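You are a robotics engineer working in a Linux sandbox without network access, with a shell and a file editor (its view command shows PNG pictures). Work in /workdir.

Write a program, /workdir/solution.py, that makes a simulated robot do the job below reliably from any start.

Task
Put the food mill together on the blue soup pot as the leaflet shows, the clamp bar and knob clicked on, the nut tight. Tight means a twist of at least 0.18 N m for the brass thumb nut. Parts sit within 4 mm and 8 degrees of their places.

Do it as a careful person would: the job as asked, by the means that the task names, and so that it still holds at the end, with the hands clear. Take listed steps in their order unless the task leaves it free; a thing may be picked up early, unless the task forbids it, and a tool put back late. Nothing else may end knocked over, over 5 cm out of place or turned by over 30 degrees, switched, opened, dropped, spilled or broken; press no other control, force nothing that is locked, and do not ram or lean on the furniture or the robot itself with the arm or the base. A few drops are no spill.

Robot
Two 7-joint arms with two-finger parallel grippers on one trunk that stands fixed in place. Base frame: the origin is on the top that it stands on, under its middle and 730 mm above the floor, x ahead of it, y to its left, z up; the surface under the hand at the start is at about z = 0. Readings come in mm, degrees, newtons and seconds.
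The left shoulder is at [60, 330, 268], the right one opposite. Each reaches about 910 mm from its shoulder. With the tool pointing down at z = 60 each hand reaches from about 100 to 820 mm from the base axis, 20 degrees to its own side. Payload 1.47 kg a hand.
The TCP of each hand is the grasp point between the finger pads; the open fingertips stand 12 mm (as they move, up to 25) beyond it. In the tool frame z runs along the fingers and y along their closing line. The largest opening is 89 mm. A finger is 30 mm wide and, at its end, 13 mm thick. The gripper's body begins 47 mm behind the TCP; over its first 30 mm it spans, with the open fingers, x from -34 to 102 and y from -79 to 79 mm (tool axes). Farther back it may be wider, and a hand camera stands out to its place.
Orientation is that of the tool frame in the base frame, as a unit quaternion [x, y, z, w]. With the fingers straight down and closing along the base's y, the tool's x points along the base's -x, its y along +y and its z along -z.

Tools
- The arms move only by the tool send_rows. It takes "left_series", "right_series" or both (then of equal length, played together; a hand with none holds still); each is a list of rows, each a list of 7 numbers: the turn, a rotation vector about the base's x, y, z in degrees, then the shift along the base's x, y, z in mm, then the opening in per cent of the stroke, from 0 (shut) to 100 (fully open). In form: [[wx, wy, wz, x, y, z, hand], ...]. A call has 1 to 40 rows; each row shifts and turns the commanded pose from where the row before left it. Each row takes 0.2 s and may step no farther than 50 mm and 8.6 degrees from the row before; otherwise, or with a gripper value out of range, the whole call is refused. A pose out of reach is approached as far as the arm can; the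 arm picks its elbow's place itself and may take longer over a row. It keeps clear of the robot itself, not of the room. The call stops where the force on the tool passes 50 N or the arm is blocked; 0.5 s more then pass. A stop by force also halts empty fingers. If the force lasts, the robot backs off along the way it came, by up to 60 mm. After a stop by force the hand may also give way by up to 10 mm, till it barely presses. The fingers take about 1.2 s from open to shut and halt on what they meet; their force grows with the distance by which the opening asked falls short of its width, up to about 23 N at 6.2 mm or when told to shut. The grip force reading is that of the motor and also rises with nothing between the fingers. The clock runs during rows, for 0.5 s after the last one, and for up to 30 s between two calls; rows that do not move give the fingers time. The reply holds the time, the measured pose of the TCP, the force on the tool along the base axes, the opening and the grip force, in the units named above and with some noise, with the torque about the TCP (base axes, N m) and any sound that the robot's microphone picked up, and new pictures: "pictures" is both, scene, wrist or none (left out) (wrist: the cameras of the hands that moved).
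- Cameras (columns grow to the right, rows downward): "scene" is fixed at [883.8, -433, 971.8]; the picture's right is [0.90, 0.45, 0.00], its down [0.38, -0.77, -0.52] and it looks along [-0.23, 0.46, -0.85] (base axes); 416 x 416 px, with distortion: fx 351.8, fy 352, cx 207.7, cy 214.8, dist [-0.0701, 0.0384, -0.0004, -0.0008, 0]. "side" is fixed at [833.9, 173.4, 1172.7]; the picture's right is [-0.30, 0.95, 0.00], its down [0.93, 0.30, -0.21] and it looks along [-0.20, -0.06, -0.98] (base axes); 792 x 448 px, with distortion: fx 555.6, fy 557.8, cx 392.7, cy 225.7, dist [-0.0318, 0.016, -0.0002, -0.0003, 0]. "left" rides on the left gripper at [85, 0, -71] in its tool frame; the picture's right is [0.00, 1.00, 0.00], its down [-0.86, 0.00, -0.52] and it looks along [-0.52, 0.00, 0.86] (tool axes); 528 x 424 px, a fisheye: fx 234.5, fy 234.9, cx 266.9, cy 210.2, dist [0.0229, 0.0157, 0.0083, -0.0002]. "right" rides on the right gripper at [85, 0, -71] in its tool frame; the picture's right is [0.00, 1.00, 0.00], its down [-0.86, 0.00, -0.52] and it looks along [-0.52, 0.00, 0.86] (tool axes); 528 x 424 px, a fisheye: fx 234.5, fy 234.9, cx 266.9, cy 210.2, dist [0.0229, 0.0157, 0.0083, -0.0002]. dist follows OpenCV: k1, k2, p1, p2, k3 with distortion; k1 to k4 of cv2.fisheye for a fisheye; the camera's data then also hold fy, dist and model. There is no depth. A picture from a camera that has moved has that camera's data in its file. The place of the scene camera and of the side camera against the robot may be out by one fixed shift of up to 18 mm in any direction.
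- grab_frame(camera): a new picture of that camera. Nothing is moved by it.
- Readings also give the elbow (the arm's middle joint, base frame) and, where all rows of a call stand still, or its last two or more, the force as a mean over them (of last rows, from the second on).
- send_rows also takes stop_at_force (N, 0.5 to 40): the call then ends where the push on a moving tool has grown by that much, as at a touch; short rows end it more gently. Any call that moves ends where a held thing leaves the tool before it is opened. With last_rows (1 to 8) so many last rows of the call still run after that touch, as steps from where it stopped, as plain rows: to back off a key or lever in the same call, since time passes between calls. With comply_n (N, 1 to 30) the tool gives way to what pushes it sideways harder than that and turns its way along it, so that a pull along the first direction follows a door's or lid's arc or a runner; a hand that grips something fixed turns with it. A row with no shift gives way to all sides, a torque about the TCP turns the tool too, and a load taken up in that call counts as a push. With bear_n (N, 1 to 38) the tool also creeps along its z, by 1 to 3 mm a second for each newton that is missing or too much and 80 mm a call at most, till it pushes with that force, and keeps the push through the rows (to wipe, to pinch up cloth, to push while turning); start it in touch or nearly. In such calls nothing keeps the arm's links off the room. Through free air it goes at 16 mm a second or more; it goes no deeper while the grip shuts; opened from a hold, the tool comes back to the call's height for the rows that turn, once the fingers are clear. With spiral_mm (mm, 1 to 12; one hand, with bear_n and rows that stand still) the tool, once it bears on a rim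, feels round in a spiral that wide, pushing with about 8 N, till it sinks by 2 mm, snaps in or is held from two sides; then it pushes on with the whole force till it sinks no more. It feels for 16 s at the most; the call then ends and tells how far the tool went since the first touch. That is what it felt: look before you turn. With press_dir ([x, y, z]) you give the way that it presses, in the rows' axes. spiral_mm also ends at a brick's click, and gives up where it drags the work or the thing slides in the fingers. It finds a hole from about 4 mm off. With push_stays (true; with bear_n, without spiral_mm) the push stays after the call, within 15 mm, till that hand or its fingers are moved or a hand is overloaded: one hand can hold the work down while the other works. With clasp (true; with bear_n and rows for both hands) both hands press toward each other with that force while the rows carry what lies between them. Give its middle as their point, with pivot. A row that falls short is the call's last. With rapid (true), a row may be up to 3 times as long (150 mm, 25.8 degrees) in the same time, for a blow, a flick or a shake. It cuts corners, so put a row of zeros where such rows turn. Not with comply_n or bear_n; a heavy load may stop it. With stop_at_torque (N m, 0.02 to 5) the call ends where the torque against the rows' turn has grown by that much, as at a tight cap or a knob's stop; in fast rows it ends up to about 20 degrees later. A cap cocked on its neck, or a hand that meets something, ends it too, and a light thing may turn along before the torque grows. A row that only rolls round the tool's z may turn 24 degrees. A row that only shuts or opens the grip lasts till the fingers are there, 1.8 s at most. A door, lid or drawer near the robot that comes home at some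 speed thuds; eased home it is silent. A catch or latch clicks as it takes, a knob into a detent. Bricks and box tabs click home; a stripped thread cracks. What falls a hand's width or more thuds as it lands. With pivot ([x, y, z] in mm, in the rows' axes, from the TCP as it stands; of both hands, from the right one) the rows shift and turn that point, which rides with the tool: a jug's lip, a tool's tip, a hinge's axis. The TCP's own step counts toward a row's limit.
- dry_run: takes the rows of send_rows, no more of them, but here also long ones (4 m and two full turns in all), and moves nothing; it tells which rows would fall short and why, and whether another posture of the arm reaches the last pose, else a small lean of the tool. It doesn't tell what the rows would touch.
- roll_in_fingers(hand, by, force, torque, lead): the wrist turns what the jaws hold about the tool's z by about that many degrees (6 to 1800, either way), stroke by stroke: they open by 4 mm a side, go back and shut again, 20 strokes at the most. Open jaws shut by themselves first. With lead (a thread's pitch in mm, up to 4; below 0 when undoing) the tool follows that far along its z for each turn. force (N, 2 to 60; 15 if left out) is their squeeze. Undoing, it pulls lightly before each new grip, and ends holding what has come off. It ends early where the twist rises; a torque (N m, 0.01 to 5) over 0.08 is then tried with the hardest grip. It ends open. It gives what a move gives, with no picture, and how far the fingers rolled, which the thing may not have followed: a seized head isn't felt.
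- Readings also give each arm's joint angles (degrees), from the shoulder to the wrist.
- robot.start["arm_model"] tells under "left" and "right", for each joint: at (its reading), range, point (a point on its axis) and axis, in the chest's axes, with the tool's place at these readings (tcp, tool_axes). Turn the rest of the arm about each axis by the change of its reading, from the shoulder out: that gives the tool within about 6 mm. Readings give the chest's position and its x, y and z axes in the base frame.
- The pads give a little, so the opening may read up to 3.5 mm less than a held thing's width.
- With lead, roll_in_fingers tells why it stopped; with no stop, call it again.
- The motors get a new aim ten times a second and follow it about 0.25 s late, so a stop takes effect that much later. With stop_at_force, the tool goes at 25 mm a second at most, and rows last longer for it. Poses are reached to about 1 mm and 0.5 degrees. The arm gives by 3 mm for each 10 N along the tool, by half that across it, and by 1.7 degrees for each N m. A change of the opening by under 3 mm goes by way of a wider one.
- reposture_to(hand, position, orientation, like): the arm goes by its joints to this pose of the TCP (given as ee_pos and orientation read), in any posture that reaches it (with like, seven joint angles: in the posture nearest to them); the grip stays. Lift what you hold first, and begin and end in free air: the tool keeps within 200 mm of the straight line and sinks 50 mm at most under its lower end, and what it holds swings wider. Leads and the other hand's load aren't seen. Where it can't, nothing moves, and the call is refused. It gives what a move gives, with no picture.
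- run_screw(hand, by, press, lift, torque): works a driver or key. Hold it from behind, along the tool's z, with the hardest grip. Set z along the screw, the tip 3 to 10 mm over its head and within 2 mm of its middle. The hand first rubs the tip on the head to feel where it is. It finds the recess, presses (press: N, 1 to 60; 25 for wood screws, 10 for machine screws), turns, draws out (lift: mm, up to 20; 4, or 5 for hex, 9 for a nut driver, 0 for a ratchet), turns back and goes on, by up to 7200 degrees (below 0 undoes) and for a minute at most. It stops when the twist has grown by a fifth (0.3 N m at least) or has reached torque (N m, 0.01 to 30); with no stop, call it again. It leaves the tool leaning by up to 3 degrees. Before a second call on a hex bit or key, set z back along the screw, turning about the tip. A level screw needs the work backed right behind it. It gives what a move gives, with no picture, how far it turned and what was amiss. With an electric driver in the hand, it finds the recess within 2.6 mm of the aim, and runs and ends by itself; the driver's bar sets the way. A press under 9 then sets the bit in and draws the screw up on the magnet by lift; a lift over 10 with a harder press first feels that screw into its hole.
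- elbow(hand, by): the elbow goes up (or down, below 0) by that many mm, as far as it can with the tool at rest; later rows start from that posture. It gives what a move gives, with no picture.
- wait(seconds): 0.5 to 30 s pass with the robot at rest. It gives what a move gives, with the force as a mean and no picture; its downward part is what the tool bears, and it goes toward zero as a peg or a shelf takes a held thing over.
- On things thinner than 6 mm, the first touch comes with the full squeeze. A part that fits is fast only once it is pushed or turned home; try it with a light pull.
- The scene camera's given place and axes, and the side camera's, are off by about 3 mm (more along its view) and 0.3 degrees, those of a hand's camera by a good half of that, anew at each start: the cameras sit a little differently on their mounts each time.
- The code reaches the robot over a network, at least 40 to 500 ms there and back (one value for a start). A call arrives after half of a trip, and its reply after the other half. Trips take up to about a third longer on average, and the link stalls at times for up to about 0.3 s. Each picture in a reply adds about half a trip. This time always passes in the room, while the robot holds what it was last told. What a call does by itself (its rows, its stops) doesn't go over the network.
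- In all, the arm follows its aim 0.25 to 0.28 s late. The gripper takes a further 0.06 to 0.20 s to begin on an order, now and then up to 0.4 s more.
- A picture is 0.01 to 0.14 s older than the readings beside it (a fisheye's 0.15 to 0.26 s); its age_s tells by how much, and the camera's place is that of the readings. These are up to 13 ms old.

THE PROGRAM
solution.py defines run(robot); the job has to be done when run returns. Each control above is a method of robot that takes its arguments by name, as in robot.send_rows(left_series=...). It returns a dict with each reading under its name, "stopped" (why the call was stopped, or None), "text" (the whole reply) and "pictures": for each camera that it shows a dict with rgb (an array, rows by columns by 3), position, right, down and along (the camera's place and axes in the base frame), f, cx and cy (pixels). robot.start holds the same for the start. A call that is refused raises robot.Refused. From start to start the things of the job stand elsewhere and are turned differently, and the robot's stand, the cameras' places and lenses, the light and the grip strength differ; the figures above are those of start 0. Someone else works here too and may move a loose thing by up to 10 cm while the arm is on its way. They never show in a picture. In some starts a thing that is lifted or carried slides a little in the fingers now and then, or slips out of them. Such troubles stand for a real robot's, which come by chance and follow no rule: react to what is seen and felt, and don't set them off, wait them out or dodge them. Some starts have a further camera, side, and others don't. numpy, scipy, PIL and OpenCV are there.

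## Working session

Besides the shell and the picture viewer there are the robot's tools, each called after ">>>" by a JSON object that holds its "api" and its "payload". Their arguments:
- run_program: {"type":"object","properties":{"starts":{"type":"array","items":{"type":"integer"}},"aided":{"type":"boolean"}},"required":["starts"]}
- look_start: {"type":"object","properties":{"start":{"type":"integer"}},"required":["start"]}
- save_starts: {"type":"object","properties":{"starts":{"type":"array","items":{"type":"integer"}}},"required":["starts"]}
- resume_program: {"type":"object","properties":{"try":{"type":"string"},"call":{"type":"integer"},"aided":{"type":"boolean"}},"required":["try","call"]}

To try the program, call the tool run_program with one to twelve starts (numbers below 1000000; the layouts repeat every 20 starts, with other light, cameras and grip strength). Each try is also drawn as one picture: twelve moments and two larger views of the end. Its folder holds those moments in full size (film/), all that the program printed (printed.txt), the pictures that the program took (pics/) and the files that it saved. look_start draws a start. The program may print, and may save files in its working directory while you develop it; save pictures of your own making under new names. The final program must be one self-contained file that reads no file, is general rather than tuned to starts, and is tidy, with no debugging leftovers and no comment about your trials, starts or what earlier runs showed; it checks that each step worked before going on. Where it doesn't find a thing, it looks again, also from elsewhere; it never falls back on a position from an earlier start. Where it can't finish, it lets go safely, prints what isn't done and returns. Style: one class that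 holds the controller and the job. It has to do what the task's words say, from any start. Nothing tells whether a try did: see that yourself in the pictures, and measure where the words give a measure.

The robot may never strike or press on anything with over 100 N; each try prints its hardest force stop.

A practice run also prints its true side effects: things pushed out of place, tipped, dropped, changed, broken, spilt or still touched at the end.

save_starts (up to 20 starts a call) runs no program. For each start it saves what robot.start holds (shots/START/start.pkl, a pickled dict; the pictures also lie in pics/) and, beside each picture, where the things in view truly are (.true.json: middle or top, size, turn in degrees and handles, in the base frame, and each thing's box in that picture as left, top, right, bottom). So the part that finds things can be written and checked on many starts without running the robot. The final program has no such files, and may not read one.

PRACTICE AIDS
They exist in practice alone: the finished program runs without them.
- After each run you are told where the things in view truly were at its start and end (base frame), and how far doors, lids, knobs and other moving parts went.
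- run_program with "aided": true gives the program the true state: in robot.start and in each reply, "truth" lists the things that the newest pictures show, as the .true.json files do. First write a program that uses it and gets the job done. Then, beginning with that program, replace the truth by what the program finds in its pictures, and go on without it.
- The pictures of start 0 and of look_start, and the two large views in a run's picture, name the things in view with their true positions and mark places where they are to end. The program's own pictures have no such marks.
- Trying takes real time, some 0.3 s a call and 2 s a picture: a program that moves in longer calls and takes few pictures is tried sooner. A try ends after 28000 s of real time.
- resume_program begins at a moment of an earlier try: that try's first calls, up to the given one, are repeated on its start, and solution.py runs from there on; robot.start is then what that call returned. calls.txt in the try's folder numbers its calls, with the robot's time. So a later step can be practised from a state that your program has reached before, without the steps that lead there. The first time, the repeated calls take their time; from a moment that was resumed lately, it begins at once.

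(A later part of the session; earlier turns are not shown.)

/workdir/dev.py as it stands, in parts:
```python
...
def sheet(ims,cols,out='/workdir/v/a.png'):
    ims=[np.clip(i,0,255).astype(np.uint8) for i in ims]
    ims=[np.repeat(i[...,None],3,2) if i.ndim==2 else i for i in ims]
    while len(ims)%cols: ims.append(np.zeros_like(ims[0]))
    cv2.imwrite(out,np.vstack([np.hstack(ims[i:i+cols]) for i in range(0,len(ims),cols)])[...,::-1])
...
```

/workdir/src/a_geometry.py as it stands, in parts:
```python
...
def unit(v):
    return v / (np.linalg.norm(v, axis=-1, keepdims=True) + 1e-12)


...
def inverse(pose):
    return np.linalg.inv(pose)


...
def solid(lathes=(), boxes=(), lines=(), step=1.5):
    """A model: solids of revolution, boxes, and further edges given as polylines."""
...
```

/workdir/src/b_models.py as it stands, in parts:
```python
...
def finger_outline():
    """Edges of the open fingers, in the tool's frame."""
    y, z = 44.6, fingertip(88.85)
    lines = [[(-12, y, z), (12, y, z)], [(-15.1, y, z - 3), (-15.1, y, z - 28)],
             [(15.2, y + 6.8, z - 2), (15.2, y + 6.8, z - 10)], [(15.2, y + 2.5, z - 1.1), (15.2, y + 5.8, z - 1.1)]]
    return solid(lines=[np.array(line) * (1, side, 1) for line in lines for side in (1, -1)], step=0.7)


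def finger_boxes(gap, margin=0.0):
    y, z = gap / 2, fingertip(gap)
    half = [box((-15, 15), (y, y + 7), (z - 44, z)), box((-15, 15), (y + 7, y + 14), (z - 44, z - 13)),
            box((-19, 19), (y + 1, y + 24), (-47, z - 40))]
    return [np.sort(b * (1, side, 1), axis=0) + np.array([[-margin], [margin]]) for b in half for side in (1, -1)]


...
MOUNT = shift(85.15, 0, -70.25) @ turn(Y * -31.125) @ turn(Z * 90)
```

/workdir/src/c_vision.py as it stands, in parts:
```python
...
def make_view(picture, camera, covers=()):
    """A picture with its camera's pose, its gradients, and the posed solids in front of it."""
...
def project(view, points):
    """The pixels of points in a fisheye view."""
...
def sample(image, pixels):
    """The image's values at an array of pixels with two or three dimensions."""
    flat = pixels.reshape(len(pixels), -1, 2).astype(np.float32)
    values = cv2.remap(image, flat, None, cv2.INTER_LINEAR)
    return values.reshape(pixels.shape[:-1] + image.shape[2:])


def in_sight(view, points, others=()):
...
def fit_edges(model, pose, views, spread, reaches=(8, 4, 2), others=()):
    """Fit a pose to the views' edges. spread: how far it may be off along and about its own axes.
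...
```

>>> {"api": "run_program", "payload": {"starts": [0,1,2,3,4,5,6,7,8,9], "aided": true}}

```text
start 0: the program ran to its end; ended at 8 s after 3 calls; force stops 0; side effects: none; picture: runs/010_start0/film.png
truly, at the start (base frame, mm): enamel soup pot middle [458.0, 177.0, 45.0], turned -172.0 degrees; mill hopper middle [485.0, -150.0, 44.0], turned -90.0 degrees; sieve disc middle [481.0, 386.0, 22.0], turned 71.0 degrees; mill paddle middle [370.0, 564.0, 62.0], turned 105.0 degrees; coil spring middle [626.0, -343.0, 15.0], turned 176.0 degrees; crank arm middle [641.0, 536.0, 28.0], turned -97.0 degrees; clamp bar middle [633.0, 271.0, 20.0], turned 109.0 degrees; brass thumb nut middle [690.0, 133.0, 8.0], turned -134.0 degrees; crank knob middle [601.0, -241.0, 28.0], turned 142.0 degrees; beech board middle [530.0, -140.0, 5.0], turned 90.0 degrees; leaflet middle [221.0, 256.0, 133.0], turned 91.0 degrees; beech board middle [522.0, 462.0, 15.0], turned 86.0 degrees
truly, at the end (base frame, mm): enamel soup pot middle [458.0, 177.0, 45.0], turned -172.0 degrees; mill hopper middle [485.0, -150.0, 44.0], turned -90.0 degrees; sieve disc middle [481.0, 386.0, 22.0], turned 71.0 degrees; mill paddle middle [370.0, 564.0, 62.0], turned 105.0 degrees; coil spring middle [626.0, -343.0, 15.0], turned 176.0 degrees; crank arm middle [641.0, 536.0, 28.0], turned -97.0 degrees; clamp bar middle [633.0, 271.0, 20.0], turned 109.0 degrees; brass thumb nut middle [690.0, 133.0, 8.0], turned -134.0 degrees; crank knob middle [601.0, -241.0, 28.0], turned 142.0 degrees; beech board middle [530.0, -140.0, 5.0], turned 90.0 degrees; beech board middle [522.0, 462.0, 15.0], turned 86.0 degrees

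start 1: the program ran to its end; ended at 8 s after 3 calls; force stops 0; side effects: none; picture: runs/010_start1/film.png
truly, at the start (base frame, mm): enamel soup pot middle [527.0, -1.0, 45.0], turned 68.0 degrees; mill hopper middle [483.0, -321.0, 44.0], turned -87.0 degrees; sieve disc middle [439.0, 201.0, 22.0], turned 88.0 degrees; mill paddle middle [422.0, 342.0, 66.0], turned 66.0 degrees; coil spring middle [676.0, -98.0, 15.0], turned -125.0 degrees; crank arm middle [627.0, 216.0, 24.0], turned -136.0 degrees; clamp bar middle [536.0, 330.0, 25.0], turned 88.0 degrees; brass thumb nut middle [679.0, -375.0, 14.0], turned -86.0 degrees; crank knob middle [697.0, -253.0, 13.0], turned 86.0 degrees; beech board middle [506.0, 274.0, 15.0], turned 88.0 degrees; leaflet middle [202.0, 28.0, 133.0], turned 94.0 degrees; beech board middle [528.0, -308.0, 5.0], turned 93.0 degrees
truly, at the end (base frame, mm): enamel soup pot middle [527.0, -1.0, 45.0], turned 68.0 degrees; mill hopper middle [483.0, -321.0, 44.0], turned -87.0 degrees; sieve disc middle [439.0, 201.0, 22.0], turned 88.0 degrees; mill paddle middle [422.0, 342.0, 66.0], turned 66.0 degrees; coil spring middle [676.0, -98.0, 15.0], turned -125.0 degrees; crank arm middle [627.0, 216.0, 24.0], turned -136.0 degrees; clamp bar middle [536.0, 330.0, 25.0], turned 88.0 degrees; brass thumb nut middle [679.0, -375.0, 14.0], turned -86.0 degrees; crank knob middle [697.0, -253.0, 13.0], turned 86.0 degrees; beech board middle [528.0, -308.0, 5.0], turned 93.0 degrees; leaflet middle [202.0, 28.0, 133.0], turned 94.0 degrees; beech board middle [506.0, 274.0, 15.0], turned 88.0 degrees

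start 2: the program ran to its end; ended at 8 s after 3 calls; force stops 0; side effects: none; picture: runs/010_start2/film.png
truly, at the start (base frame, mm): enamel soup pot middle [498.0, -75.0, 45.0], turned 96.0 degrees; mill hopper middle [469.0, -352.0, 44.0], turned -96.0 degrees; sieve disc middle [535.0, 110.0, 22.0], turned -156.0 degrees; mill paddle middle [410.0, 339.0, 66.0], turned 59.0 degrees; coil spring middle [647.0, -301.0, 24.0], turned -159.0 degrees; crank arm middle [679.0, 8.0, 15.0], turned -153.0 degrees; clamp bar middle [642.0, 345.0, 20.0], turned 3.0 degrees; brass thumb nut middle [651.0, -461.0, 14.0], turned -100.0 degrees; crank knob middle [628.0, -91.0, 19.0], turned -161.0 degrees; leaflet middle [204.0, -51.0, 133.0], turned 95.0 degrees; beech board middle [515.0, -347.0, 5.0], turned 84.0 degrees; beech board middle [533.0, 253.0, 15.0], turned 91.0 degrees
truly, at the end (base frame, mm): enamel soup pot middle [498.0, -75.0, 45.0], turned 96.0 degrees; mill hopper middle [469.0, -352.0, 44.0], turned -96.0 degrees; sieve disc middle [535.0, 110.0, 22.0], turned -156.0 degrees; mill paddle middle [410.0, 339.0, 66.0], turned 59.0 degrees; coil spring middle [647.0, -301.0, 24.0], turned -159.0 degrees; crank arm middle [679.0, 8.0, 15.0], turned -153.0 degrees; clamp bar middle [642.0, 345.0, 20.0], turned 3.0 degrees; brass thumb nut middle [651.0, -461.0, 14.0], turned -100.0 degrees; crank knob middle [628.0, -91.0, 19.0], turned -161.0 degrees; leaflet middle [204.0, -51.0, 133.0], turned 95.0 degrees; beech board middle [515.0, -347.0, 5.0], turned 84.0 degrees; beech board middle [533.0, 253.0, 15.0], turned 91.0 degrees

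start 3: the program ran to its end; ended at 9 s after 3 calls; force stops 0; side effects: none; picture: runs/010_start3/film.png
truly, at the start (base frame, mm): enamel soup pot middle [482.0, -32.0, 45.0], turned -12.0 degrees; mill hopper middle [367.0, -386.0, 44.0], turned -156.0 degrees; sieve disc middle [432.0, 251.0, 22.0], turned -163.0 degrees; mill paddle middle [351.0, 466.0, 59.0], turned -133.0 degrees; coil spring middle [596.0, 23.0, 15.0], turned -171.0 degrees; crank arm middle [590.0, 176.0, 24.0], turned -82.0 degrees; clamp bar middle [644.0, 325.0, 20.0], turned -73.0 degrees; brass thumb nut middle [491.0, -202.0, 17.0], turned -33.0 degrees; crank knob middle [636.0, -377.0, 19.0], turned 21.0 degrees; leaflet middle [222.0, 70.0, 133.0], turned 91.0 degrees; beech board middle [480.0, 290.0, 15.0], turned 90.0 degrees; beech board middle [448.0, -323.0, 5.0], turned 90.0 degrees
truly, at the end (base frame, mm): enamel soup pot middle [482.0, -32.0, 45.0], turned -12.0 degrees; mill hopper middle [367.0, -386.0, 44.0], turned -156.0 degrees; sieve disc middle [432.0, 251.0, 22.0], turned -163.0 degrees; mill paddle middle [351.0, 466.0, 59.0], turned -133.0 degrees; coil spring middle [596.0, 23.0, 15.0], turned -171.0 degrees; crank arm middle [590.0, 176.0, 24.0], turned -82.0 degrees; clamp bar middle [644.0, 325.0, 20.0], turned -73.0 degrees; brass thumb nut middle [491.0, -202.0, 17.0], turned -33.0 degrees; crank knob middle [636.0, -377.0, 19.0], turned 21.0 degrees; beech board middle [448.0, -323.0, 5.0], turned 90.0 degrees; leaflet middle [222.0, 70.0, 133.0], turned 91.0 degrees; beech board middle [480.0, 290.0, 15.0], turned 90.0 degrees

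start 4: the program ran to its end; ended at 7 s after 3 calls; force stops 0; side effects: none; picture: runs/010_start4/film.png
truly, at the start (base frame, mm): enamel soup pot middle [515.0, -76.0, 45.0], turned -61.0 degrees; mill hopper middle [485.0, -373.0, 44.0], turned -95.0 degrees; sieve disc middle [433.0, 126.0, 22.0], turned 2.0 degrees; mill paddle middle [584.0, 222.0, 65.0], turned 2.0 degrees; coil spring middle [669.0, -162.0, 15.0], turned 29.0 degrees; crank arm middle [649.0, 79.0, 21.0], turned -96.0 degrees; clamp bar middle [694.0, 244.0, 20.0], turned -80.0 degrees; brass thumb nut middle [694.0, -108.0, 8.0], turned -127.0 degrees; crank knob middle [718.0, -289.0, 19.0], turned 114.0 degrees; beech board middle [531.0, -367.0, 5.0], turned 85.0 degrees; leaflet middle [205.0, 33.0, 133.0], turned 104.0 degrees; beech board middle [535.0, 257.0, 15.0], turned 89.0 degrees
truly, at the end (base frame, mm): enamel soup pot middle [515.0, -76.0, 45.0], turned -61.0 degrees; mill hopper middle [485.0, -373.0, 44.0], turned -95.0 degrees; sieve disc middle [433.0, 126.0, 22.0], turned 2.0 degrees; mill paddle middle [584.0, 222.0, 65.0], turned 2.0 degrees; coil spring middle [669.0, -162.0, 15.0], turned 29.0 degrees; crank arm middle [649.0, 79.0, 21.0], turned -96.0 degrees; clamp bar middle [694.0, 244.0, 20.0], turned -80.0 degrees; brass thumb nut middle [694.0, -108.0, 8.0], turned -127.0 degrees; crank knob middle [718.0, -289.0, 19.0], turned 114.0 degrees; leaflet middle [205.0, 33.0, 133.0], turned 104.0 degrees; beech board middle [531.0, -367.0, 5.0], turned 85.0 degrees; beech board middle [535.0, 257.0, 15.0], turned 89.0 degrees

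start 5: the program ran to its end; ended at 8 s after 3 calls; force stops 0; side effects: none; picture: runs/010_start5/film.png
truly, at the start (base frame, mm): enamel soup pot middle [441.0, 10.0, 45.0], turned 6.0 degrees; mill hopper middle [471.0, -402.0, 44.0], turned 21.0 degrees; sieve disc middle [443.0, 222.0, 22.0], turned 92.0 degrees; mill paddle middle [515.0, 397.0, 65.0], turned -59.0 degrees; coil spring middle [618.0, -207.0, 24.0], turned -149.0 degrees; crank arm middle [458.0, 124.0, 15.0], turned 180.0 degrees; clamp bar middle [685.0, 376.0, 16.0], turned -92.0 degrees; brass thumb nut middle [643.0, -33.0, 8.0], turned -127.0 degrees; crank knob middle [636.0, 58.0, 19.0], turned 110.0 degrees; beech board middle [526.0, -325.0, 5.0], turned 81.0 degrees; leaflet middle [211.0, 5.0, 133.0], turned 87.0 degrees; beech board middle [505.0, 300.0, 15.0], turned 92.0 degrees
truly, at the end (base frame, mm): enamel soup pot middle [441.0, 10.0, 45.0], turned 6.0 degrees; mill hopper middle [471.0, -402.0, 44.0], turned 21.0 degrees; sieve disc middle [443.0, 222.0, 22.0], turned 92.0 degrees; mill paddle middle [515.0, 397.0, 65.0], turned -59.0 degrees; coil spring middle [618.0, -207.0, 24.0], turned -149.0 degrees; crank arm middle [458.0, 124.0, 15.0], turned 180.0 degrees; clamp bar middle [685.0, 376.0, 16.0], turned -92.0 degrees; brass thumb nut middle [643.0, -33.0, 8.0], turned -127.0 degrees; crank knob middle [636.0, 58.0, 19.0], turned 110.0 degrees; leaflet middle [211.0, 5.0, 133.0], turned 87.0 degrees; beech board middle [526.0, -325.0, 5.0], turned 81.0 degrees; beech board middle [505.0, 300.0, 15.0], turned 92.0 degrees

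start 6: the program ran to its end; ended at 9 s after 3 calls; force stops 0; side effects: none; picture: runs/010_start6/film.png
truly, at the start (base frame, mm): enamel soup pot middle [669.0, -30.0, 45.0], turned -112.0 degrees; mill hopper middle [485.0, -350.0, 44.0], turned -90.0 degrees; sieve disc middle [467.0, 186.0, 22.0], turned 88.0 degrees; mill paddle middle [406.0, 387.0, 65.0], turned 76.0 degrees; coil spring middle [474.0, -140.0, 15.0], turned 61.0 degrees; crank arm middle [527.0, 37.0, 15.0], turned 75.0 degrees; clamp bar middle [579.0, 258.0, 25.0], turned 88.0 degrees; brass thumb nut middle [520.0, -41.0, 8.0], turned 50.0 degrees; crank knob middle [586.0, -164.0, 13.0], turned 14.0 degrees; beech board middle [534.0, 259.0, 15.0], turned 88.0 degrees; leaflet middle [236.0, -44.0, 133.0], turned 81.0 degrees; beech board middle [530.0, -340.0, 5.0], turned 90.0 degrees
truly, at the end (base frame, mm): enamel soup pot middle [669.0, -30.0, 45.0], turned -112.0 degrees; mill hopper middle [485.0, -350.0, 44.0], turned -90.0 degrees; sieve disc middle [467.0, 186.0, 22.0], turned 88.0 degrees; mill paddle middle [406.0, 387.0, 65.0], turned 76.0 degrees; coil spring middle [474.0, -140.0, 15.0], turned 61.0 degrees; crank arm middle [527.0, 37.0, 15.0], turned 75.0 degrees; clamp bar middle [579.0, 258.0, 25.0], turned 88.0 degrees; brass thumb nut middle [520.0, -41.0, 8.0], turned 50.0 degrees; crank knob middle [586.0, -164.0, 13.0], turned 14.0 degrees; leaflet middle [236.0, -44.0, 133.0], turned 81.0 degrees; beech board middle [530.0, -340.0, 5.0], turned 90.0 degrees; beech board middle [534.0, 259.0, 15.0], turned 88.0 degrees

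start 7: the program ran to its end; ended at 8 s after 3 calls; force stops 0; side effects: none; picture: runs/010_start7/film.png
truly, at the start (base frame, mm): enamel soup pot middle [447.0, 128.0, 45.0], turned -82.0 degrees; mill hopper middle [473.0, -234.0, 44.0], turned 176.0 degrees; sieve disc middle [564.0, 421.0, 22.0], turned -85.0 degrees; mill paddle middle [415.0, 518.0, 65.0], turned -2.0 degrees; coil spring middle [499.0, -13.0, 15.0], turned 10.0 degrees; crank arm middle [706.0, 505.0, 21.0], turned 120.0 degrees; clamp bar middle [621.0, 106.0, 16.0], turned 119.0 degrees; brass thumb nut middle [660.0, -98.0, 17.0], turned -142.0 degrees; crank knob middle [365.0, -92.0, 19.0], turned -143.0 degrees; leaflet middle [205.0, 54.0, 133.0], turned 96.0 degrees; beech board middle [551.0, -200.0, 5.0], turned 88.0 degrees; beech board middle [549.0, 419.0, 15.0], turned 88.0 degrees
truly, at the end (base frame, mm): enamel soup pot middle [447.0, 128.0, 45.0], turned -82.0 degrees; mill hopper middle [473.0, -234.0, 44.0], turned 176.0 degrees; sieve disc middle [564.0, 421.0, 22.0], turned -85.0 degrees; mill paddle middle [415.0, 518.0, 65.0], turned -2.0 degrees; coil spring middle [499.0, -13.0, 15.0], turned 10.0 degrees; crank arm middle [706.0, 505.0, 21.0], turned 120.0 degrees; clamp bar middle [621.0, 106.0, 16.0], turned 119.0 degrees; brass thumb nut middle [660.0, -98.0, 17.0], turned -142.0 degrees; crank knob middle [365.0, -92.0, 19.0], turned -143.0 degrees; beech board middle [551.0, -200.0, 5.0], turned 88.0 degrees; beech board middle [549.0, 419.0, 15.0], turned 88.0 degrees; leaflet middle [205.0, 54.0, 133.0], turned 96.0 degrees

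start 8: the program ran to its end; ended at 9 s after 3 calls; force stops 0; side effects: none; picture: runs/010_start8/film.png
truly, at the start (base frame, mm): enamel soup pot middle [456.0, 93.0, 45.0], turned -172.0 degrees; mill hopper middle [473.0, -284.0, 44.0], turned -89.0 degrees; sieve disc middle [439.0, 267.0, 22.0], turned 8.0 degrees; mill paddle middle [536.0, 484.0, 65.0], turned 82.0 degrees; coil spring middle [695.0, -179.0, 15.0], turned -27.0 degrees; crank arm middle [688.0, 383.0, 15.0], turned 89.0 degrees; clamp bar middle [700.0, 167.0, 16.0], turned 101.0 degrees; brass thumb nut middle [599.0, -360.0, 17.0], turned -142.0 degrees; crank knob middle [629.0, 55.0, 19.0], turned -110.0 degrees; leaflet middle [245.0, 148.0, 133.0], turned 89.0 degrees; beech board middle [520.0, 340.0, 15.0], turned 90.0 degrees; beech board middle [517.0, -273.0, 5.0], turned 91.0 degrees
truly, at the end (base frame, mm): enamel soup pot middle [456.0, 93.0, 45.0], turned -172.0 degrees; mill hopper middle [473.0, -284.0, 44.0], turned -89.0 degrees; sieve disc middle [439.0, 267.0, 22.0], turned 8.0 degrees; mill paddle middle [536.0, 484.0, 65.0], turned 82.0 degrees; coil spring middle [695.0, -179.0, 15.0], turned -27.0 degrees; crank arm middle [688.0, 383.0, 15.0], turned 89.0 degrees; clamp bar middle [700.0, 167.0, 16.0], turned 101.0 degrees; brass thumb nut middle [599.0, -360.0, 17.0], turned -142.0 degrees; crank knob middle [629.0, 55.0, 19.0], turned -110.0 degrees; beech board middle [517.0, -273.0, 5.0], turned 91.0 degrees; beech board middle [520.0, 340.0, 15.0], turned 90.0 degrees; leaflet middle [245.0, 148.0, 133.0], turned 89.0 degrees

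start 9: the program ran to its end; ended at 10 s after 3 calls; force stops 0; side effects: none; picture: runs/010_start9/film.png
truly, at the start (base frame, mm): enamel soup pot middle [592.0, 24.0, 45.0], turned 85.0 degrees; mill hopper middle [479.0, -233.0, 44.0], turned -85.0 degrees; sieve disc middle [521.0, 260.0, 22.0], turned 120.0 degrees; mill paddle middle [348.0, 402.0, 58.0], turned 16.0 degrees; coil spring middle [654.0, -326.0, 24.0], turned 133.0 degrees; crank arm middle [715.0, 309.0, 15.0], turned 76.0 degrees; clamp bar middle [525.0, 470.0, 25.0], turned 131.0 degrees; brass thumb nut middle [561.0, -408.0, 15.0], turned 164.0 degrees; crank knob middle [431.0, -22.0, 19.0], turned -90.0 degrees; leaflet middle [218.0, 64.0, 133.0], turned 83.0 degrees; beech board middle [518.0, 395.0, 15.0], turned 88.0 degrees; beech board middle [522.0, -256.0, 5.0], turned 97.0 degrees
truly, at the end (base frame, mm): enamel soup pot middle [592.0, 24.0, 45.0], turned 85.0 degrees; mill hopper middle [479.0, -233.0, 44.0], turned -85.0 degrees; sieve disc middle [521.0, 260.0, 22.0], turned 120.0 degrees; mill paddle middle [348.0, 402.0, 58.0], turned 16.0 degrees; coil spring middle [654.0, -326.0, 24.0], turned 133.0 degrees; crank arm middle [715.0, 309.0, 15.0], turned 76.0 degrees; clamp bar middle [525.0, 470.0, 25.0], turned 131.0 degrees; brass thumb nut middle [561.0, -408.0, 15.0], turned 164.0 degrees; crank knob middle [431.0, -22.0, 19.0], turned -90.0 degrees; beech board middle [522.0, -256.0, 5.0], turned 97.0 degrees; beech board middle [518.0, 395.0, 15.0], turned 88.0 degrees; leaflet middle [218.0, 64.0, 133.0], turned 83.0 degrees
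```

```bash
cd /workdir; ls -la --time-style=full-iso runs/010*/survey.pkl; cat runs/010_start0/calls.txt
```

```text
-rw-r--r-- 1 agent agent 5386756 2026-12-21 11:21:20.096671884 +0000 runs/010_start0/survey.pkl
-rw-r--r-- 1 agent agent 5386327 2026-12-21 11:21:36.455580549 +0000 runs/010_start1/survey.pkl
-rw-r--r-- 1 agent agent 5386188 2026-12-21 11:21:20.976844412 +0000 runs/010_start2/survey.pkl
-rw-r--r-- 1 agent agent 5386470 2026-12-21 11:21:38.971880065 +0000 runs/010_start3/survey.pkl
-rw-r--r-- 1 agent agent 5386327 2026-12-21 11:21:38.867580441 +0000 runs/010_start4/survey.pkl
-rw-r--r-- 1 agent agent 5386327 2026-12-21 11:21:22.903581157 +0000 runs/010_start5/survey.pkl
-rw-r--r-- 1 agent agent 5386327 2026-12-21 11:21:21.991581198 +0000 runs/010_start6/survey.pkl
-rw-r--r-- 1 agent agent 5386756 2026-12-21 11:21:52.279579838 +0000 runs/010_start7/survey.pkl
-rw-r--r-- 1 agent agent 5386750 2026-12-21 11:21:36.531580545 +0000 runs/010_start8/survey.pkl
-rw-r--r-- 1 agent agent 5386611 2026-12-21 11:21:51.216597508 +0000 runs/010_start9/survey.pkl
1 3.2 s send_rows
2 5.5 s send_rows
3 7.8 s send_rows
```

>>> {"api": "run_program", "payload": {"starts": [10,11,12,13,14,15,16,17,18,19], "aided": true}}

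```text
start 10: the program ran to its end; ended at 8 s after 3 calls; force stops 0; side effects: none; picture: runs/011_start10/film.png
truly, at the start (base frame, mm): enamel soup pot middle [627.0, -37.0, 45.0], turned 145.0 degrees; mill hopper middle [495.0, -409.0, 44.0], turned -93.0 degrees; sieve disc middle [445.0, 107.0, 22.0], turned -173.0 degrees; mill paddle middle [415.0, 370.0, 65.0], turned 62.0 degrees; coil spring middle [458.0, -171.0, 15.0], turned -25.0 degrees; crank arm middle [679.0, 203.0, 24.0], turned -138.0 degrees; clamp bar middle [575.0, 372.0, 20.0], turned -62.0 degrees; brass thumb nut middle [429.0, -105.0, 8.0], turned 73.0 degrees; crank knob middle [512.0, -187.0, 28.0], turned 140.0 degrees; leaflet middle [237.0, -150.0, 133.0], turned 85.0 degrees; beech board middle [539.0, -326.0, 5.0], turned 99.0 degrees; beech board middle [537.0, 241.0, 15.0], turned 91.0 degrees
truly, at the end (base frame, mm): enamel soup pot middle [627.0, -37.0, 45.0], turned 145.0 degrees; mill hopper middle [495.0, -409.0, 44.0], turned -93.0 degrees; sieve disc middle [445.0, 107.0, 22.0], turned -173.0 degrees; mill paddle middle [415.0, 370.0, 65.0], turned 62.0 degrees; coil spring middle [458.0, -171.0, 15.0], turned -25.0 degrees; crank arm middle [679.0, 203.0, 24.0], turned -138.0 degrees; clamp bar middle [575.0, 372.0, 20.0], turned -62.0 degrees; brass thumb nut middle [429.0, -105.0, 8.0], turned 73.0 degrees; crank knob middle [512.0, -187.0, 28.0], turned 140.0 degrees; leaflet middle [237.0, -150.0, 133.0], turned 85.0 degrees; beech board middle [539.0, -326.0, 5.0], turned 99.0 degrees; beech board middle [537.0, 241.0, 15.0], turned 91.0 degrees

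start 11: the program ran to its end; ended at 9 s after 3 calls; force stops 0; side effects: none; picture: runs/011_start11/film.png
truly, at the start (base frame, mm): enamel soup pot middle [566.0, 69.0, 45.0], turned 6.0 degrees; mill hopper middle [488.0, -266.0, 44.0], turned -88.0 degrees; sieve disc middle [413.0, 188.0, 22.0], turned 2.0 degrees; mill paddle middle [404.0, 455.0, 65.0], turned -75.0 degrees; coil spring middle [709.0, -239.0, 15.0], turned -145.0 degrees; crank arm middle [685.0, 387.0, 21.0], turned 112.0 degrees; clamp bar middle [567.0, 293.0, 25.0], turned -172.0 degrees; brass thumb nut middle [693.0, -347.0, 8.0], turned 44.0 degrees; crank knob middle [439.0, 61.0, 19.0], turned -50.0 degrees; beech board middle [533.0, -254.0, 5.0], turned 92.0 degrees; leaflet middle [214.0, 67.0, 133.0], turned 94.0 degrees; beech board middle [530.0, 340.0, 15.0], turned 90.0 degrees
truly, at the end (base frame, mm): enamel soup pot middle [566.0, 69.0, 45.0], turned 6.0 degrees; mill hopper middle [488.0, -266.0, 44.0], turned -88.0 degrees; sieve disc middle [413.0, 188.0, 22.0], turned 2.0 degrees; mill paddle middle [404.0, 455.0, 65.0], turned -75.0 degrees; coil spring middle [709.0, -239.0, 15.0], turned -145.0 degrees; crank arm middle [685.0, 387.0, 21.0], turned 112.0 degrees; clamp bar middle [567.0, 293.0, 25.0], turned -172.0 degrees; brass thumb nut middle [693.0, -347.0, 8.0], turned 44.0 degrees; crank knob middle [439.0, 61.0, 19.0], turned -50.0 degrees; beech board middle [533.0, -254.0, 5.0], turned 92.0 degrees; beech board middle [530.0, 340.0, 15.0], turned 90.0 degrees; leaflet middle [214.0, 67.0, 133.0], turned 94.0 degrees

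start 12: the program ran to its end; ended at 10 s after 3 calls; force stops 0; side effects: none; picture: runs/011_start12/film.png
truly, at the start (base frame, mm): enamel soup pot middle [466.0, 54.0, 45.0], turned 91.0 degrees; mill hopper middle [418.0, -332.0, 44.0], turned -170.0 degrees; sieve disc middle [435.0, 302.0, 22.0], turned -169.0 degrees; mill paddle middle [532.0, 483.0, 65.0], turned -156.0 degrees; coil spring middle [676.0, -61.0, 15.0], turned -73.0 degrees; crank arm middle [598.0, 159.0, 18.0], turned -15.0 degrees; clamp bar middle [694.0, 200.0, 16.0], turned 94.0 degrees; brass thumb nut middle [475.0, -124.0, 17.0], turned -61.0 degrees; crank knob middle [440.0, -187.0, 28.0], turned 29.0 degrees; beech board middle [524.0, -268.0, 5.0], turned 97.0 degrees; beech board middle [525.0, 334.0, 15.0], turned 89.0 degrees; leaflet middle [208.0, 33.0, 133.0], turned 103.0 degrees
truly, at the end (base frame, mm): enamel soup pot middle [466.0, 54.0, 45.0], turned 91.0 degrees; mill hopper middle [418.0, -332.0, 44.0], turned -170.0 degrees; sieve disc middle [435.0, 302.0, 22.0], turned -169.0 degrees; mill paddle middle [532.0, 483.0, 65.0], turned -156.0 degrees; coil spring middle [676.0, -61.0, 15.0], turned -73.0 degrees; crank arm middle [598.0, 159.0, 18.0], turned -15.0 degrees; clamp bar middle [694.0, 200.0, 16.0], turned 94.0 degrees; brass thumb nut middle [475.0, -124.0, 17.0], turned -61.0 degrees; crank knob middle [440.0, -187.0, 28.0], turned 29.0 degrees; beech board middle [524.0, -268.0, 5.0], turned 97.0 degrees; beech board middle [525.0, 334.0, 15.0], turned 89.0 degrees; leaflet middle [208.0, 33.0, 133.0], turned 103.0 degrees

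start 13: the program ran to its end; ended at 7 s after 3 calls; force stops 0; side effects: none; picture: runs/011_start13/film.png
truly, at the start (base frame, mm): enamel soup pot middle [447.0, 53.0, 45.0], turned 86.0 degrees; mill hopper middle [449.0, -292.0, 44.0], turned -94.0 degrees; sieve disc middle [447.0, 231.0, 22.0], turned -96.0 degrees; mill paddle middle [376.0, 474.0, 58.0], turned -18.0 degrees; coil spring middle [645.0, -431.0, 10.0], turned -4.0 degrees; crank arm middle [647.0, 172.0, 20.0], turned -36.0 degrees; clamp bar middle [572.0, 304.0, 25.0], turned -92.0 degrees; brass thumb nut middle [700.0, -43.0, 8.0], turned 83.0 degrees; crank knob middle [555.0, -12.0, 19.0], turned 174.0 degrees; leaflet middle [217.0, 23.0, 133.0], turned 82.0 degrees; beech board middle [540.0, 350.0, 15.0], turned 86.0 degrees; beech board middle [521.0, -247.0, 5.0], turned 88.0 degrees
truly, at the end (base frame, mm): enamel soup pot middle [447.0, 53.0, 45.0], turned 86.0 degrees; mill hopper middle [449.0, -292.0, 44.0], turned -94.0 degrees; sieve disc middle [447.0, 231.0, 22.0], turned -96.0 degrees; mill paddle middle [376.0, 474.0, 58.0], turned -18.0 degrees; coil spring middle [645.0, -431.0, 10.0], turned -4.0 degrees; crank arm middle [647.0, 172.0, 20.0], turned -36.0 degrees; clamp bar middle [572.0, 304.0, 25.0], turned -92.0 degrees; brass thumb nut middle [700.0, -43.0, 8.0], turned 83.0 degrees; crank knob middle [555.0, -12.0, 19.0], turned 174.0 degrees; beech board middle [521.0, -247.0, 5.0], turned 88.0 degrees; beech board middle [540.0, 350.0, 15.0], turned 86.0 degrees; leaflet middle [217.0, 23.0, 133.0], turned 82.0 degrees

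start 14: the program ran to its end; ended at 7 s after 3 calls; force stops 0; side effects: none; picture: runs/011_start14/film.png
truly, at the start (base frame, mm): enamel soup pot middle [608.0, 64.0, 45.0], turned 150.0 degrees; mill hopper middle [474.0, -348.0, 44.0], turned 94.0 degrees; sieve disc middle [426.0, 105.0, 13.0], turned -85.0 degrees; mill paddle middle [383.0, 479.0, 65.0], turned 117.0 degrees; coil spring middle [580.0, -154.0, 24.0], turned -84.0 degrees; crank arm middle [703.0, 277.0, 15.0], turned -110.0 degrees; clamp bar middle [562.0, 350.0, 25.0], turned 93.0 degrees; brass thumb nut middle [697.0, -330.0, 8.0], turned 74.0 degrees; crank knob middle [598.0, -309.0, 28.0], turned 80.0 degrees; leaflet middle [240.0, 19.0, 133.0], turned 92.0 degrees; beech board middle [512.0, -284.0, 5.0], turned 95.0 degrees; beech board middle [518.0, 348.0, 15.0], turned 93.0 degrees
truly, at the end (base frame, mm): enamel soup pot middle [608.0, 64.0, 45.0], turned 150.0 degrees; mill hopper middle [474.0, -348.0, 44.0], turned 94.0 degrees; sieve disc middle [426.0, 105.0, 13.0], turned -85.0 degrees; mill paddle middle [383.0, 479.0, 65.0], turned 117.0 degrees; coil spring middle [580.0, -154.0, 24.0], turned -84.0 degrees; crank arm middle [703.0, 277.0, 15.0], turned -110.0 degrees; clamp bar middle [562.0, 350.0, 25.0], turned 93.0 degrees; brass thumb nut middle [697.0, -330.0, 8.0], turned 74.0 degrees; crank knob middle [598.0, -309.0, 28.0], turned 80.0 degrees; leaflet middle [240.0, 19.0, 133.0], turned 92.0 degrees; beech board middle [512.0, -284.0, 5.0], turned 95.0 degrees; beech board middle [518.0, 348.0, 15.0], turned 93.0 degrees

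start 15: the program ran to its end; ended at 8 s after 3 calls; force stops 0; side effects: none; picture: runs/011_start15/film.png
truly, at the start (base frame, mm): enamel soup pot middle [447.0, 8.0, 45.0], turned -130.0 degrees; mill hopper middle [424.0, -318.0, 44.0], turned -101.0 degrees; sieve disc middle [414.0, 229.0, 22.0], turned 19.0 degrees; mill paddle middle [639.0, 356.0, 63.0], turned 9.0 degrees; coil spring middle [541.0, -348.0, 24.0], turned -23.0 degrees; crank arm middle [607.0, 45.0, 15.0], turned 116.0 degrees; clamp bar middle [370.0, 386.0, 20.0], turned -30.0 degrees; brass thumb nut middle [665.0, -147.0, 8.0], turned -87.0 degrees; crank knob middle [597.0, -75.0, 19.0], turned -147.0 degrees; beech board middle [470.0, -316.0, 5.0], turned 79.0 degrees; leaflet middle [176.0, -34.0, 133.0], turned 86.0 degrees; beech board middle [485.0, 323.0, 15.0], turned 96.0 degrees
truly, at the end (base frame, mm): enamel soup pot middle [447.0, 8.0, 45.0], turned -130.0 degrees; mill hopper middle [424.0, -318.0, 44.0], turned -101.0 degrees; sieve disc middle [414.0, 229.0, 22.0], turned 19.0 degrees; mill paddle middle [639.0, 356.0, 63.0], turned 9.0 degrees; coil spring middle [541.0, -348.0, 24.0], turned -23.0 degrees; crank arm middle [607.0, 45.0, 15.0], turned 116.0 degrees; clamp bar middle [370.0, 386.0, 20.0], turned -30.0 degrees; brass thumb nut middle [665.0, -147.0, 8.0], turned -87.0 degrees; crank knob middle [597.0, -75.0, 19.0], turned -147.0 degrees; beech board middle [470.0, -316.0, 5.0], turned 79.0 degrees; leaflet middle [176.0, -34.0, 133.0], turned 86.0 degrees; beech board middle [485.0, 323.0, 15.0], turned 96.0 degrees

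start 16: the program ran to its end; ended at 9 s after 3 calls; force stops 0; side effects: none; picture: runs/011_start16/film.png
truly, at the start (base frame, mm): enamel soup pot middle [504.0, 54.0, 45.0], turned -94.0 degrees; mill hopper middle [491.0, -271.0, 44.0], turned -6.0 degrees; sieve disc middle [523.0, 467.0, 22.0], turned 92.0 degrees; mill paddle middle [336.0, 496.0, 58.0], turned 0.0 degrees; coil spring middle [642.0, -51.0, 15.0], turned -107.0 degrees; crank arm middle [718.0, -32.0, 15.0], turned -95.0 degrees; clamp bar middle [610.0, 275.0, 20.0], turned -30.0 degrees; brass thumb nut middle [366.0, 140.0, 8.0], turned -140.0 degrees; crank knob middle [543.0, -448.0, 19.0], turned -141.0 degrees; leaflet middle [229.0, 141.0, 133.0], turned 92.0 degrees; beech board middle [509.0, 390.0, 15.0], turned 88.0 degrees; beech board middle [538.0, -260.0, 5.0], turned 82.0 degrees
truly, at the end (base frame, mm): enamel soup pot middle [504.0, 54.0, 45.0], turned -94.0 degrees; mill hopper middle [491.0, -271.0, 44.0], turned -6.0 degrees; sieve disc middle [523.0, 467.0, 22.0], turned 92.0 degrees; mill paddle middle [336.0, 496.0, 58.0], turned 0.0 degrees; coil spring middle [642.0, -51.0, 15.0], turned -107.0 degrees; crank arm middle [718.0, -32.0, 15.0], turned -95.0 degrees; clamp bar middle [610.0, 275.0, 20.0], turned -30.0 degrees; brass thumb nut middle [366.0, 140.0, 8.0], turned -140.0 degrees; crank knob middle [543.0, -448.0, 19.0], turned -141.0 degrees; beech board middle [538.0, -260.0, 5.0], turned 82.0 degrees; beech board middle [509.0, 390.0, 15.0], turned 88.0 degrees; leaflet middle [229.0, 141.0, 133.0], turned 92.0 degrees

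start 17: the program ran to its end; ended at 9 s after 3 calls; force stops 0; side effects: none; picture: runs/011_start17/film.png
truly, at the start (base frame, mm): enamel soup pot middle [583.0, -75.0, 45.0], turned 6.0 degrees; mill hopper middle [551.0, -495.0, 44.0], turned -93.0 degrees; sieve disc middle [468.0, 126.0, 22.0], turned -114.0 degrees; mill paddle middle [427.0, 278.0, 65.0], turned -89.0 degrees; coil spring middle [706.0, -478.0, 15.0], turned 41.0 degrees; crank arm middle [685.0, 142.0, 24.0], turned -4.0 degrees; clamp bar middle [603.0, 341.0, 25.0], turned -34.0 degrees; brass thumb nut middle [371.0, -122.0, 8.0], turned -128.0 degrees; crank knob middle [684.0, 52.0, 19.0], turned -106.0 degrees; leaflet middle [225.0, -2.0, 133.0], turned 90.0 degrees; beech board middle [519.0, -367.0, 5.0], turned 87.0 degrees; beech board middle [547.0, 265.0, 15.0], turned 98.0 degrees
truly, at the end (base frame, mm): enamel soup pot middle [583.0, -75.0, 45.0], turned 6.0 degrees; mill hopper middle [551.0, -495.0, 44.0], turned -93.0 degrees; sieve disc middle [468.0, 126.0, 22.0], turned -114.0 degrees; mill paddle middle [427.0, 278.0, 65.0], turned -89.0 degrees; coil spring middle [706.0, -478.0, 15.0], turned 41.0 degrees; crank arm middle [685.0, 142.0, 24.0], turned -4.0 degrees; clamp bar middle [603.0, 341.0, 25.0], turned -34.0 degrees; brass thumb nut middle [371.0, -122.0, 8.0], turned -128.0 degrees; crank knob middle [684.0, 52.0, 19.0], turned -106.0 degrees; leaflet middle [225.0, -2.0, 133.0], turned 90.0 degrees; beech board middle [519.0, -367.0, 5.0], turned 87.0 degrees; beech board middle [547.0, 265.0, 15.0], turned 98.0 degrees

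start 18: the program ran to its end; ended at 8 s after 3 calls; force stops 0; side effects: none; picture: runs/011_start18/film.png
truly, at the start (base frame, mm): enamel soup pot middle [660.0, -37.0, 45.0], turned 162.0 degrees; mill hopper middle [432.0, -402.0, 44.0], turned 178.0 degrees; sieve disc middle [486.0, 70.0, 19.0], turned 87.0 degrees; mill paddle middle [417.0, 365.0, 65.0], turned 66.0 degrees; coil spring middle [682.0, -393.0, 10.0], turned -90.0 degrees; crank arm middle [696.0, 253.0, 21.0], turned 163.0 degrees; clamp bar middle [576.0, 261.0, 25.0], turned 96.0 degrees; brass thumb nut middle [605.0, -473.0, 17.0], turned -53.0 degrees; crank knob middle [505.0, -75.0, 19.0], turned -86.0 degrees; leaflet middle [212.0, 16.0, 133.0], turned 92.0 degrees; beech board middle [519.0, -350.0, 5.0], turned 86.0 degrees; beech board middle [532.0, 256.0, 15.0], turned 96.0 degrees
truly, at the end (base frame, mm): enamel soup pot middle [660.0, -37.0, 45.0], turned 162.0 degrees; mill hopper middle [432.0, -402.0, 44.0], turned 178.0 degrees; sieve disc middle [486.0, 70.0, 19.0], turned 87.0 degrees; mill paddle middle [417.0, 365.0, 65.0], turned 66.0 degrees; coil spring middle [682.0, -393.0, 10.0], turned -90.0 degrees; crank arm middle [696.0, 253.0, 21.0], turned 163.0 degrees; clamp bar middle [576.0, 261.0, 25.0], turned 96.0 degrees; brass thumb nut middle [605.0, -473.0, 17.0], turned -53.0 degrees; crank knob middle [505.0, -75.0, 19.0], turned -86.0 degrees; beech board middle [519.0, -350.0, 5.0], turned 86.0 degrees; leaflet middle [212.0, 16.0, 133.0], turned 92.0 degrees; beech board middle [532.0, 256.0, 15.0], turned 96.0 degrees

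start 19: the program ran to its end; ended at 8 s after 3 calls; force stops 0; side effects: none; picture: runs/011_start19/film.png
truly, at the start (base frame, mm): enamel soup pot middle [506.0, 32.0, 45.0], turned -58.0 degrees; mill hopper middle [512.0, -368.0, 44.0], turned -133.0 degrees; sieve disc middle [464.0, 217.0, 22.0], turned 76.0 degrees; mill paddle middle [456.0, 459.0, 65.0], turned 108.0 degrees; coil spring middle [664.0, 128.0, 15.0], turned 68.0 degrees; crank arm middle [669.0, 392.0, 24.0], turned -81.0 degrees; clamp bar middle [584.0, 324.0, 25.0], turned 96.0 degrees; brass thumb nut middle [637.0, 53.0, 8.0], turned 83.0 degrees; crank knob middle [701.0, -382.0, 19.0], turned 55.0 degrees; beech board middle [528.0, -258.0, 5.0], turned 89.0 degrees; leaflet middle [229.0, 29.0, 133.0], turned 101.0 degrees; beech board middle [539.0, 320.0, 15.0], turned 96.0 degrees
truly, at the end (base frame, mm): enamel soup pot middle [506.0, 32.0, 45.0], turned -58.0 degrees; mill hopper middle [512.0, -368.0, 44.0], turned -133.0 degrees; sieve disc middle [464.0, 217.0, 22.0], turned 76.0 degrees; mill paddle middle [456.0, 459.0, 65.0], turned 108.0 degrees; coil spring middle [664.0, 128.0, 15.0], turned 68.0 degrees; crank arm middle [669.0, 392.0, 24.0], turned -81.0 degrees; clamp bar middle [584.0, 324.0, 25.0], turned 96.0 degrees; brass thumb nut middle [637.0, 53.0, 8.0], turned 83.0 degrees; crank knob middle [701.0, -382.0, 19.0], turned 55.0 degrees; beech board middle [528.0, -258.0, 5.0], turned 89.0 degrees; leaflet middle [229.0, 29.0, 133.0], turned 101.0 degrees; beech board middle [539.0, 320.0, 15.0], turned 96.0 degrees
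```

```bash
cd /workdir && cat >> dev.py <<'EOF'
def survey(s):
    P=pickle.load(open(glob.glob(f'/workdir/runs/01[01]_start{s}/survey.pkl')[0],'rb')); mount={}; V=[]
    for p in P:
        h=p['hand']
        if h not in mount:
            T,sc=fit_edges(finger_outline(),np.eye(4),[make_view(p,MOUNT)],[3,3,3,.1,.1,.15],(10,4,2,2)); mount[h]=inverse(T)@MOUNT
        V.append(make_view(p,p['tool']@mount[h],[(solid(boxes=finger_boxes(p['gap'],1),step=50),p['tool'])]))
    T={}
    for p in P:
        for t in p['truth']: T[{'arm':'crank','shaker':'shaker'}.get(t['name'].split()[-1],t['name'].split()[-1])+(('L' if t['centre'][1]>100 else 'R') if 'board' in t['name'] else '')]=t
    return V,T,P
EOF
cat > t5.py <<'EOF'
from dev import *
V,T,P=survey(0)
sheet([V[i].rgb for i in (2,4,6,3,5,7)],3)
EOF
python3 t5.py
```

```text
(no output)
```

View /workdir/v/a.png

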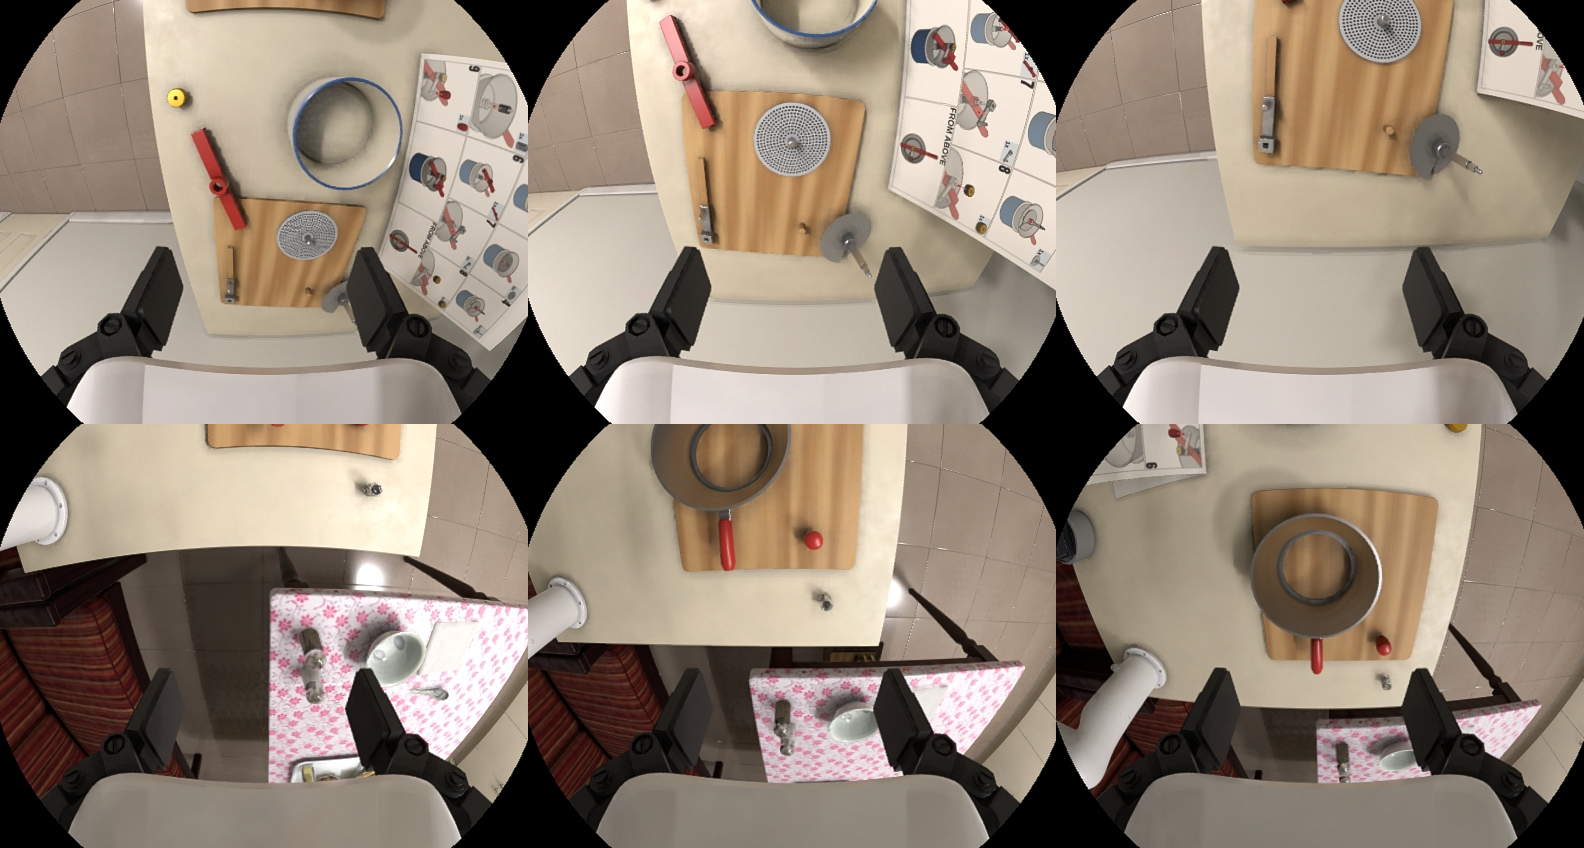

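```bash
cd /workdir && cat > t7.py <<'EOF'
from dev import *
def plane(v,z,res=2):
    xs=np.arange(790,150,-res); ys=np.arange(760,-760,-res)
    P=np.stack([*np.meshgrid(xs,ys,indexing='ij'),np.full((len(xs),len(ys)),z)],-1).astype(float)
    px=project(v,P); ok=in_sight(v,P[::4,::4].reshape(-1,3)).reshape(P[::4,::4].shape[:2])
    ok=cv2.resize(ok.astype(np.uint8),P.shape[1::-1],interpolation=cv2.INTER_NEAREST)>0
    d=unit(P-v.camera[:3,3]); return sample(v.rgb,px),ok*(-d[...,2])**8
ims=[]
for s in map(int,sys.argv[1:]):
    V,T,P=survey(s); R=[plane(v,9) for v in V[2:]]
    w=np.array([r[1] for r in R]); k=w.argmax(0); im=np.take_along_axis(np.array([r[0] for r in R]),k[None,...,None],0)[0]*(w.max(0)>0)[...,None]
    ims.append(im)
sheet(ims,2)
EOF
python3 t7.py 1 3 7 9 13 16 17 18
```

```text
(no output)
```

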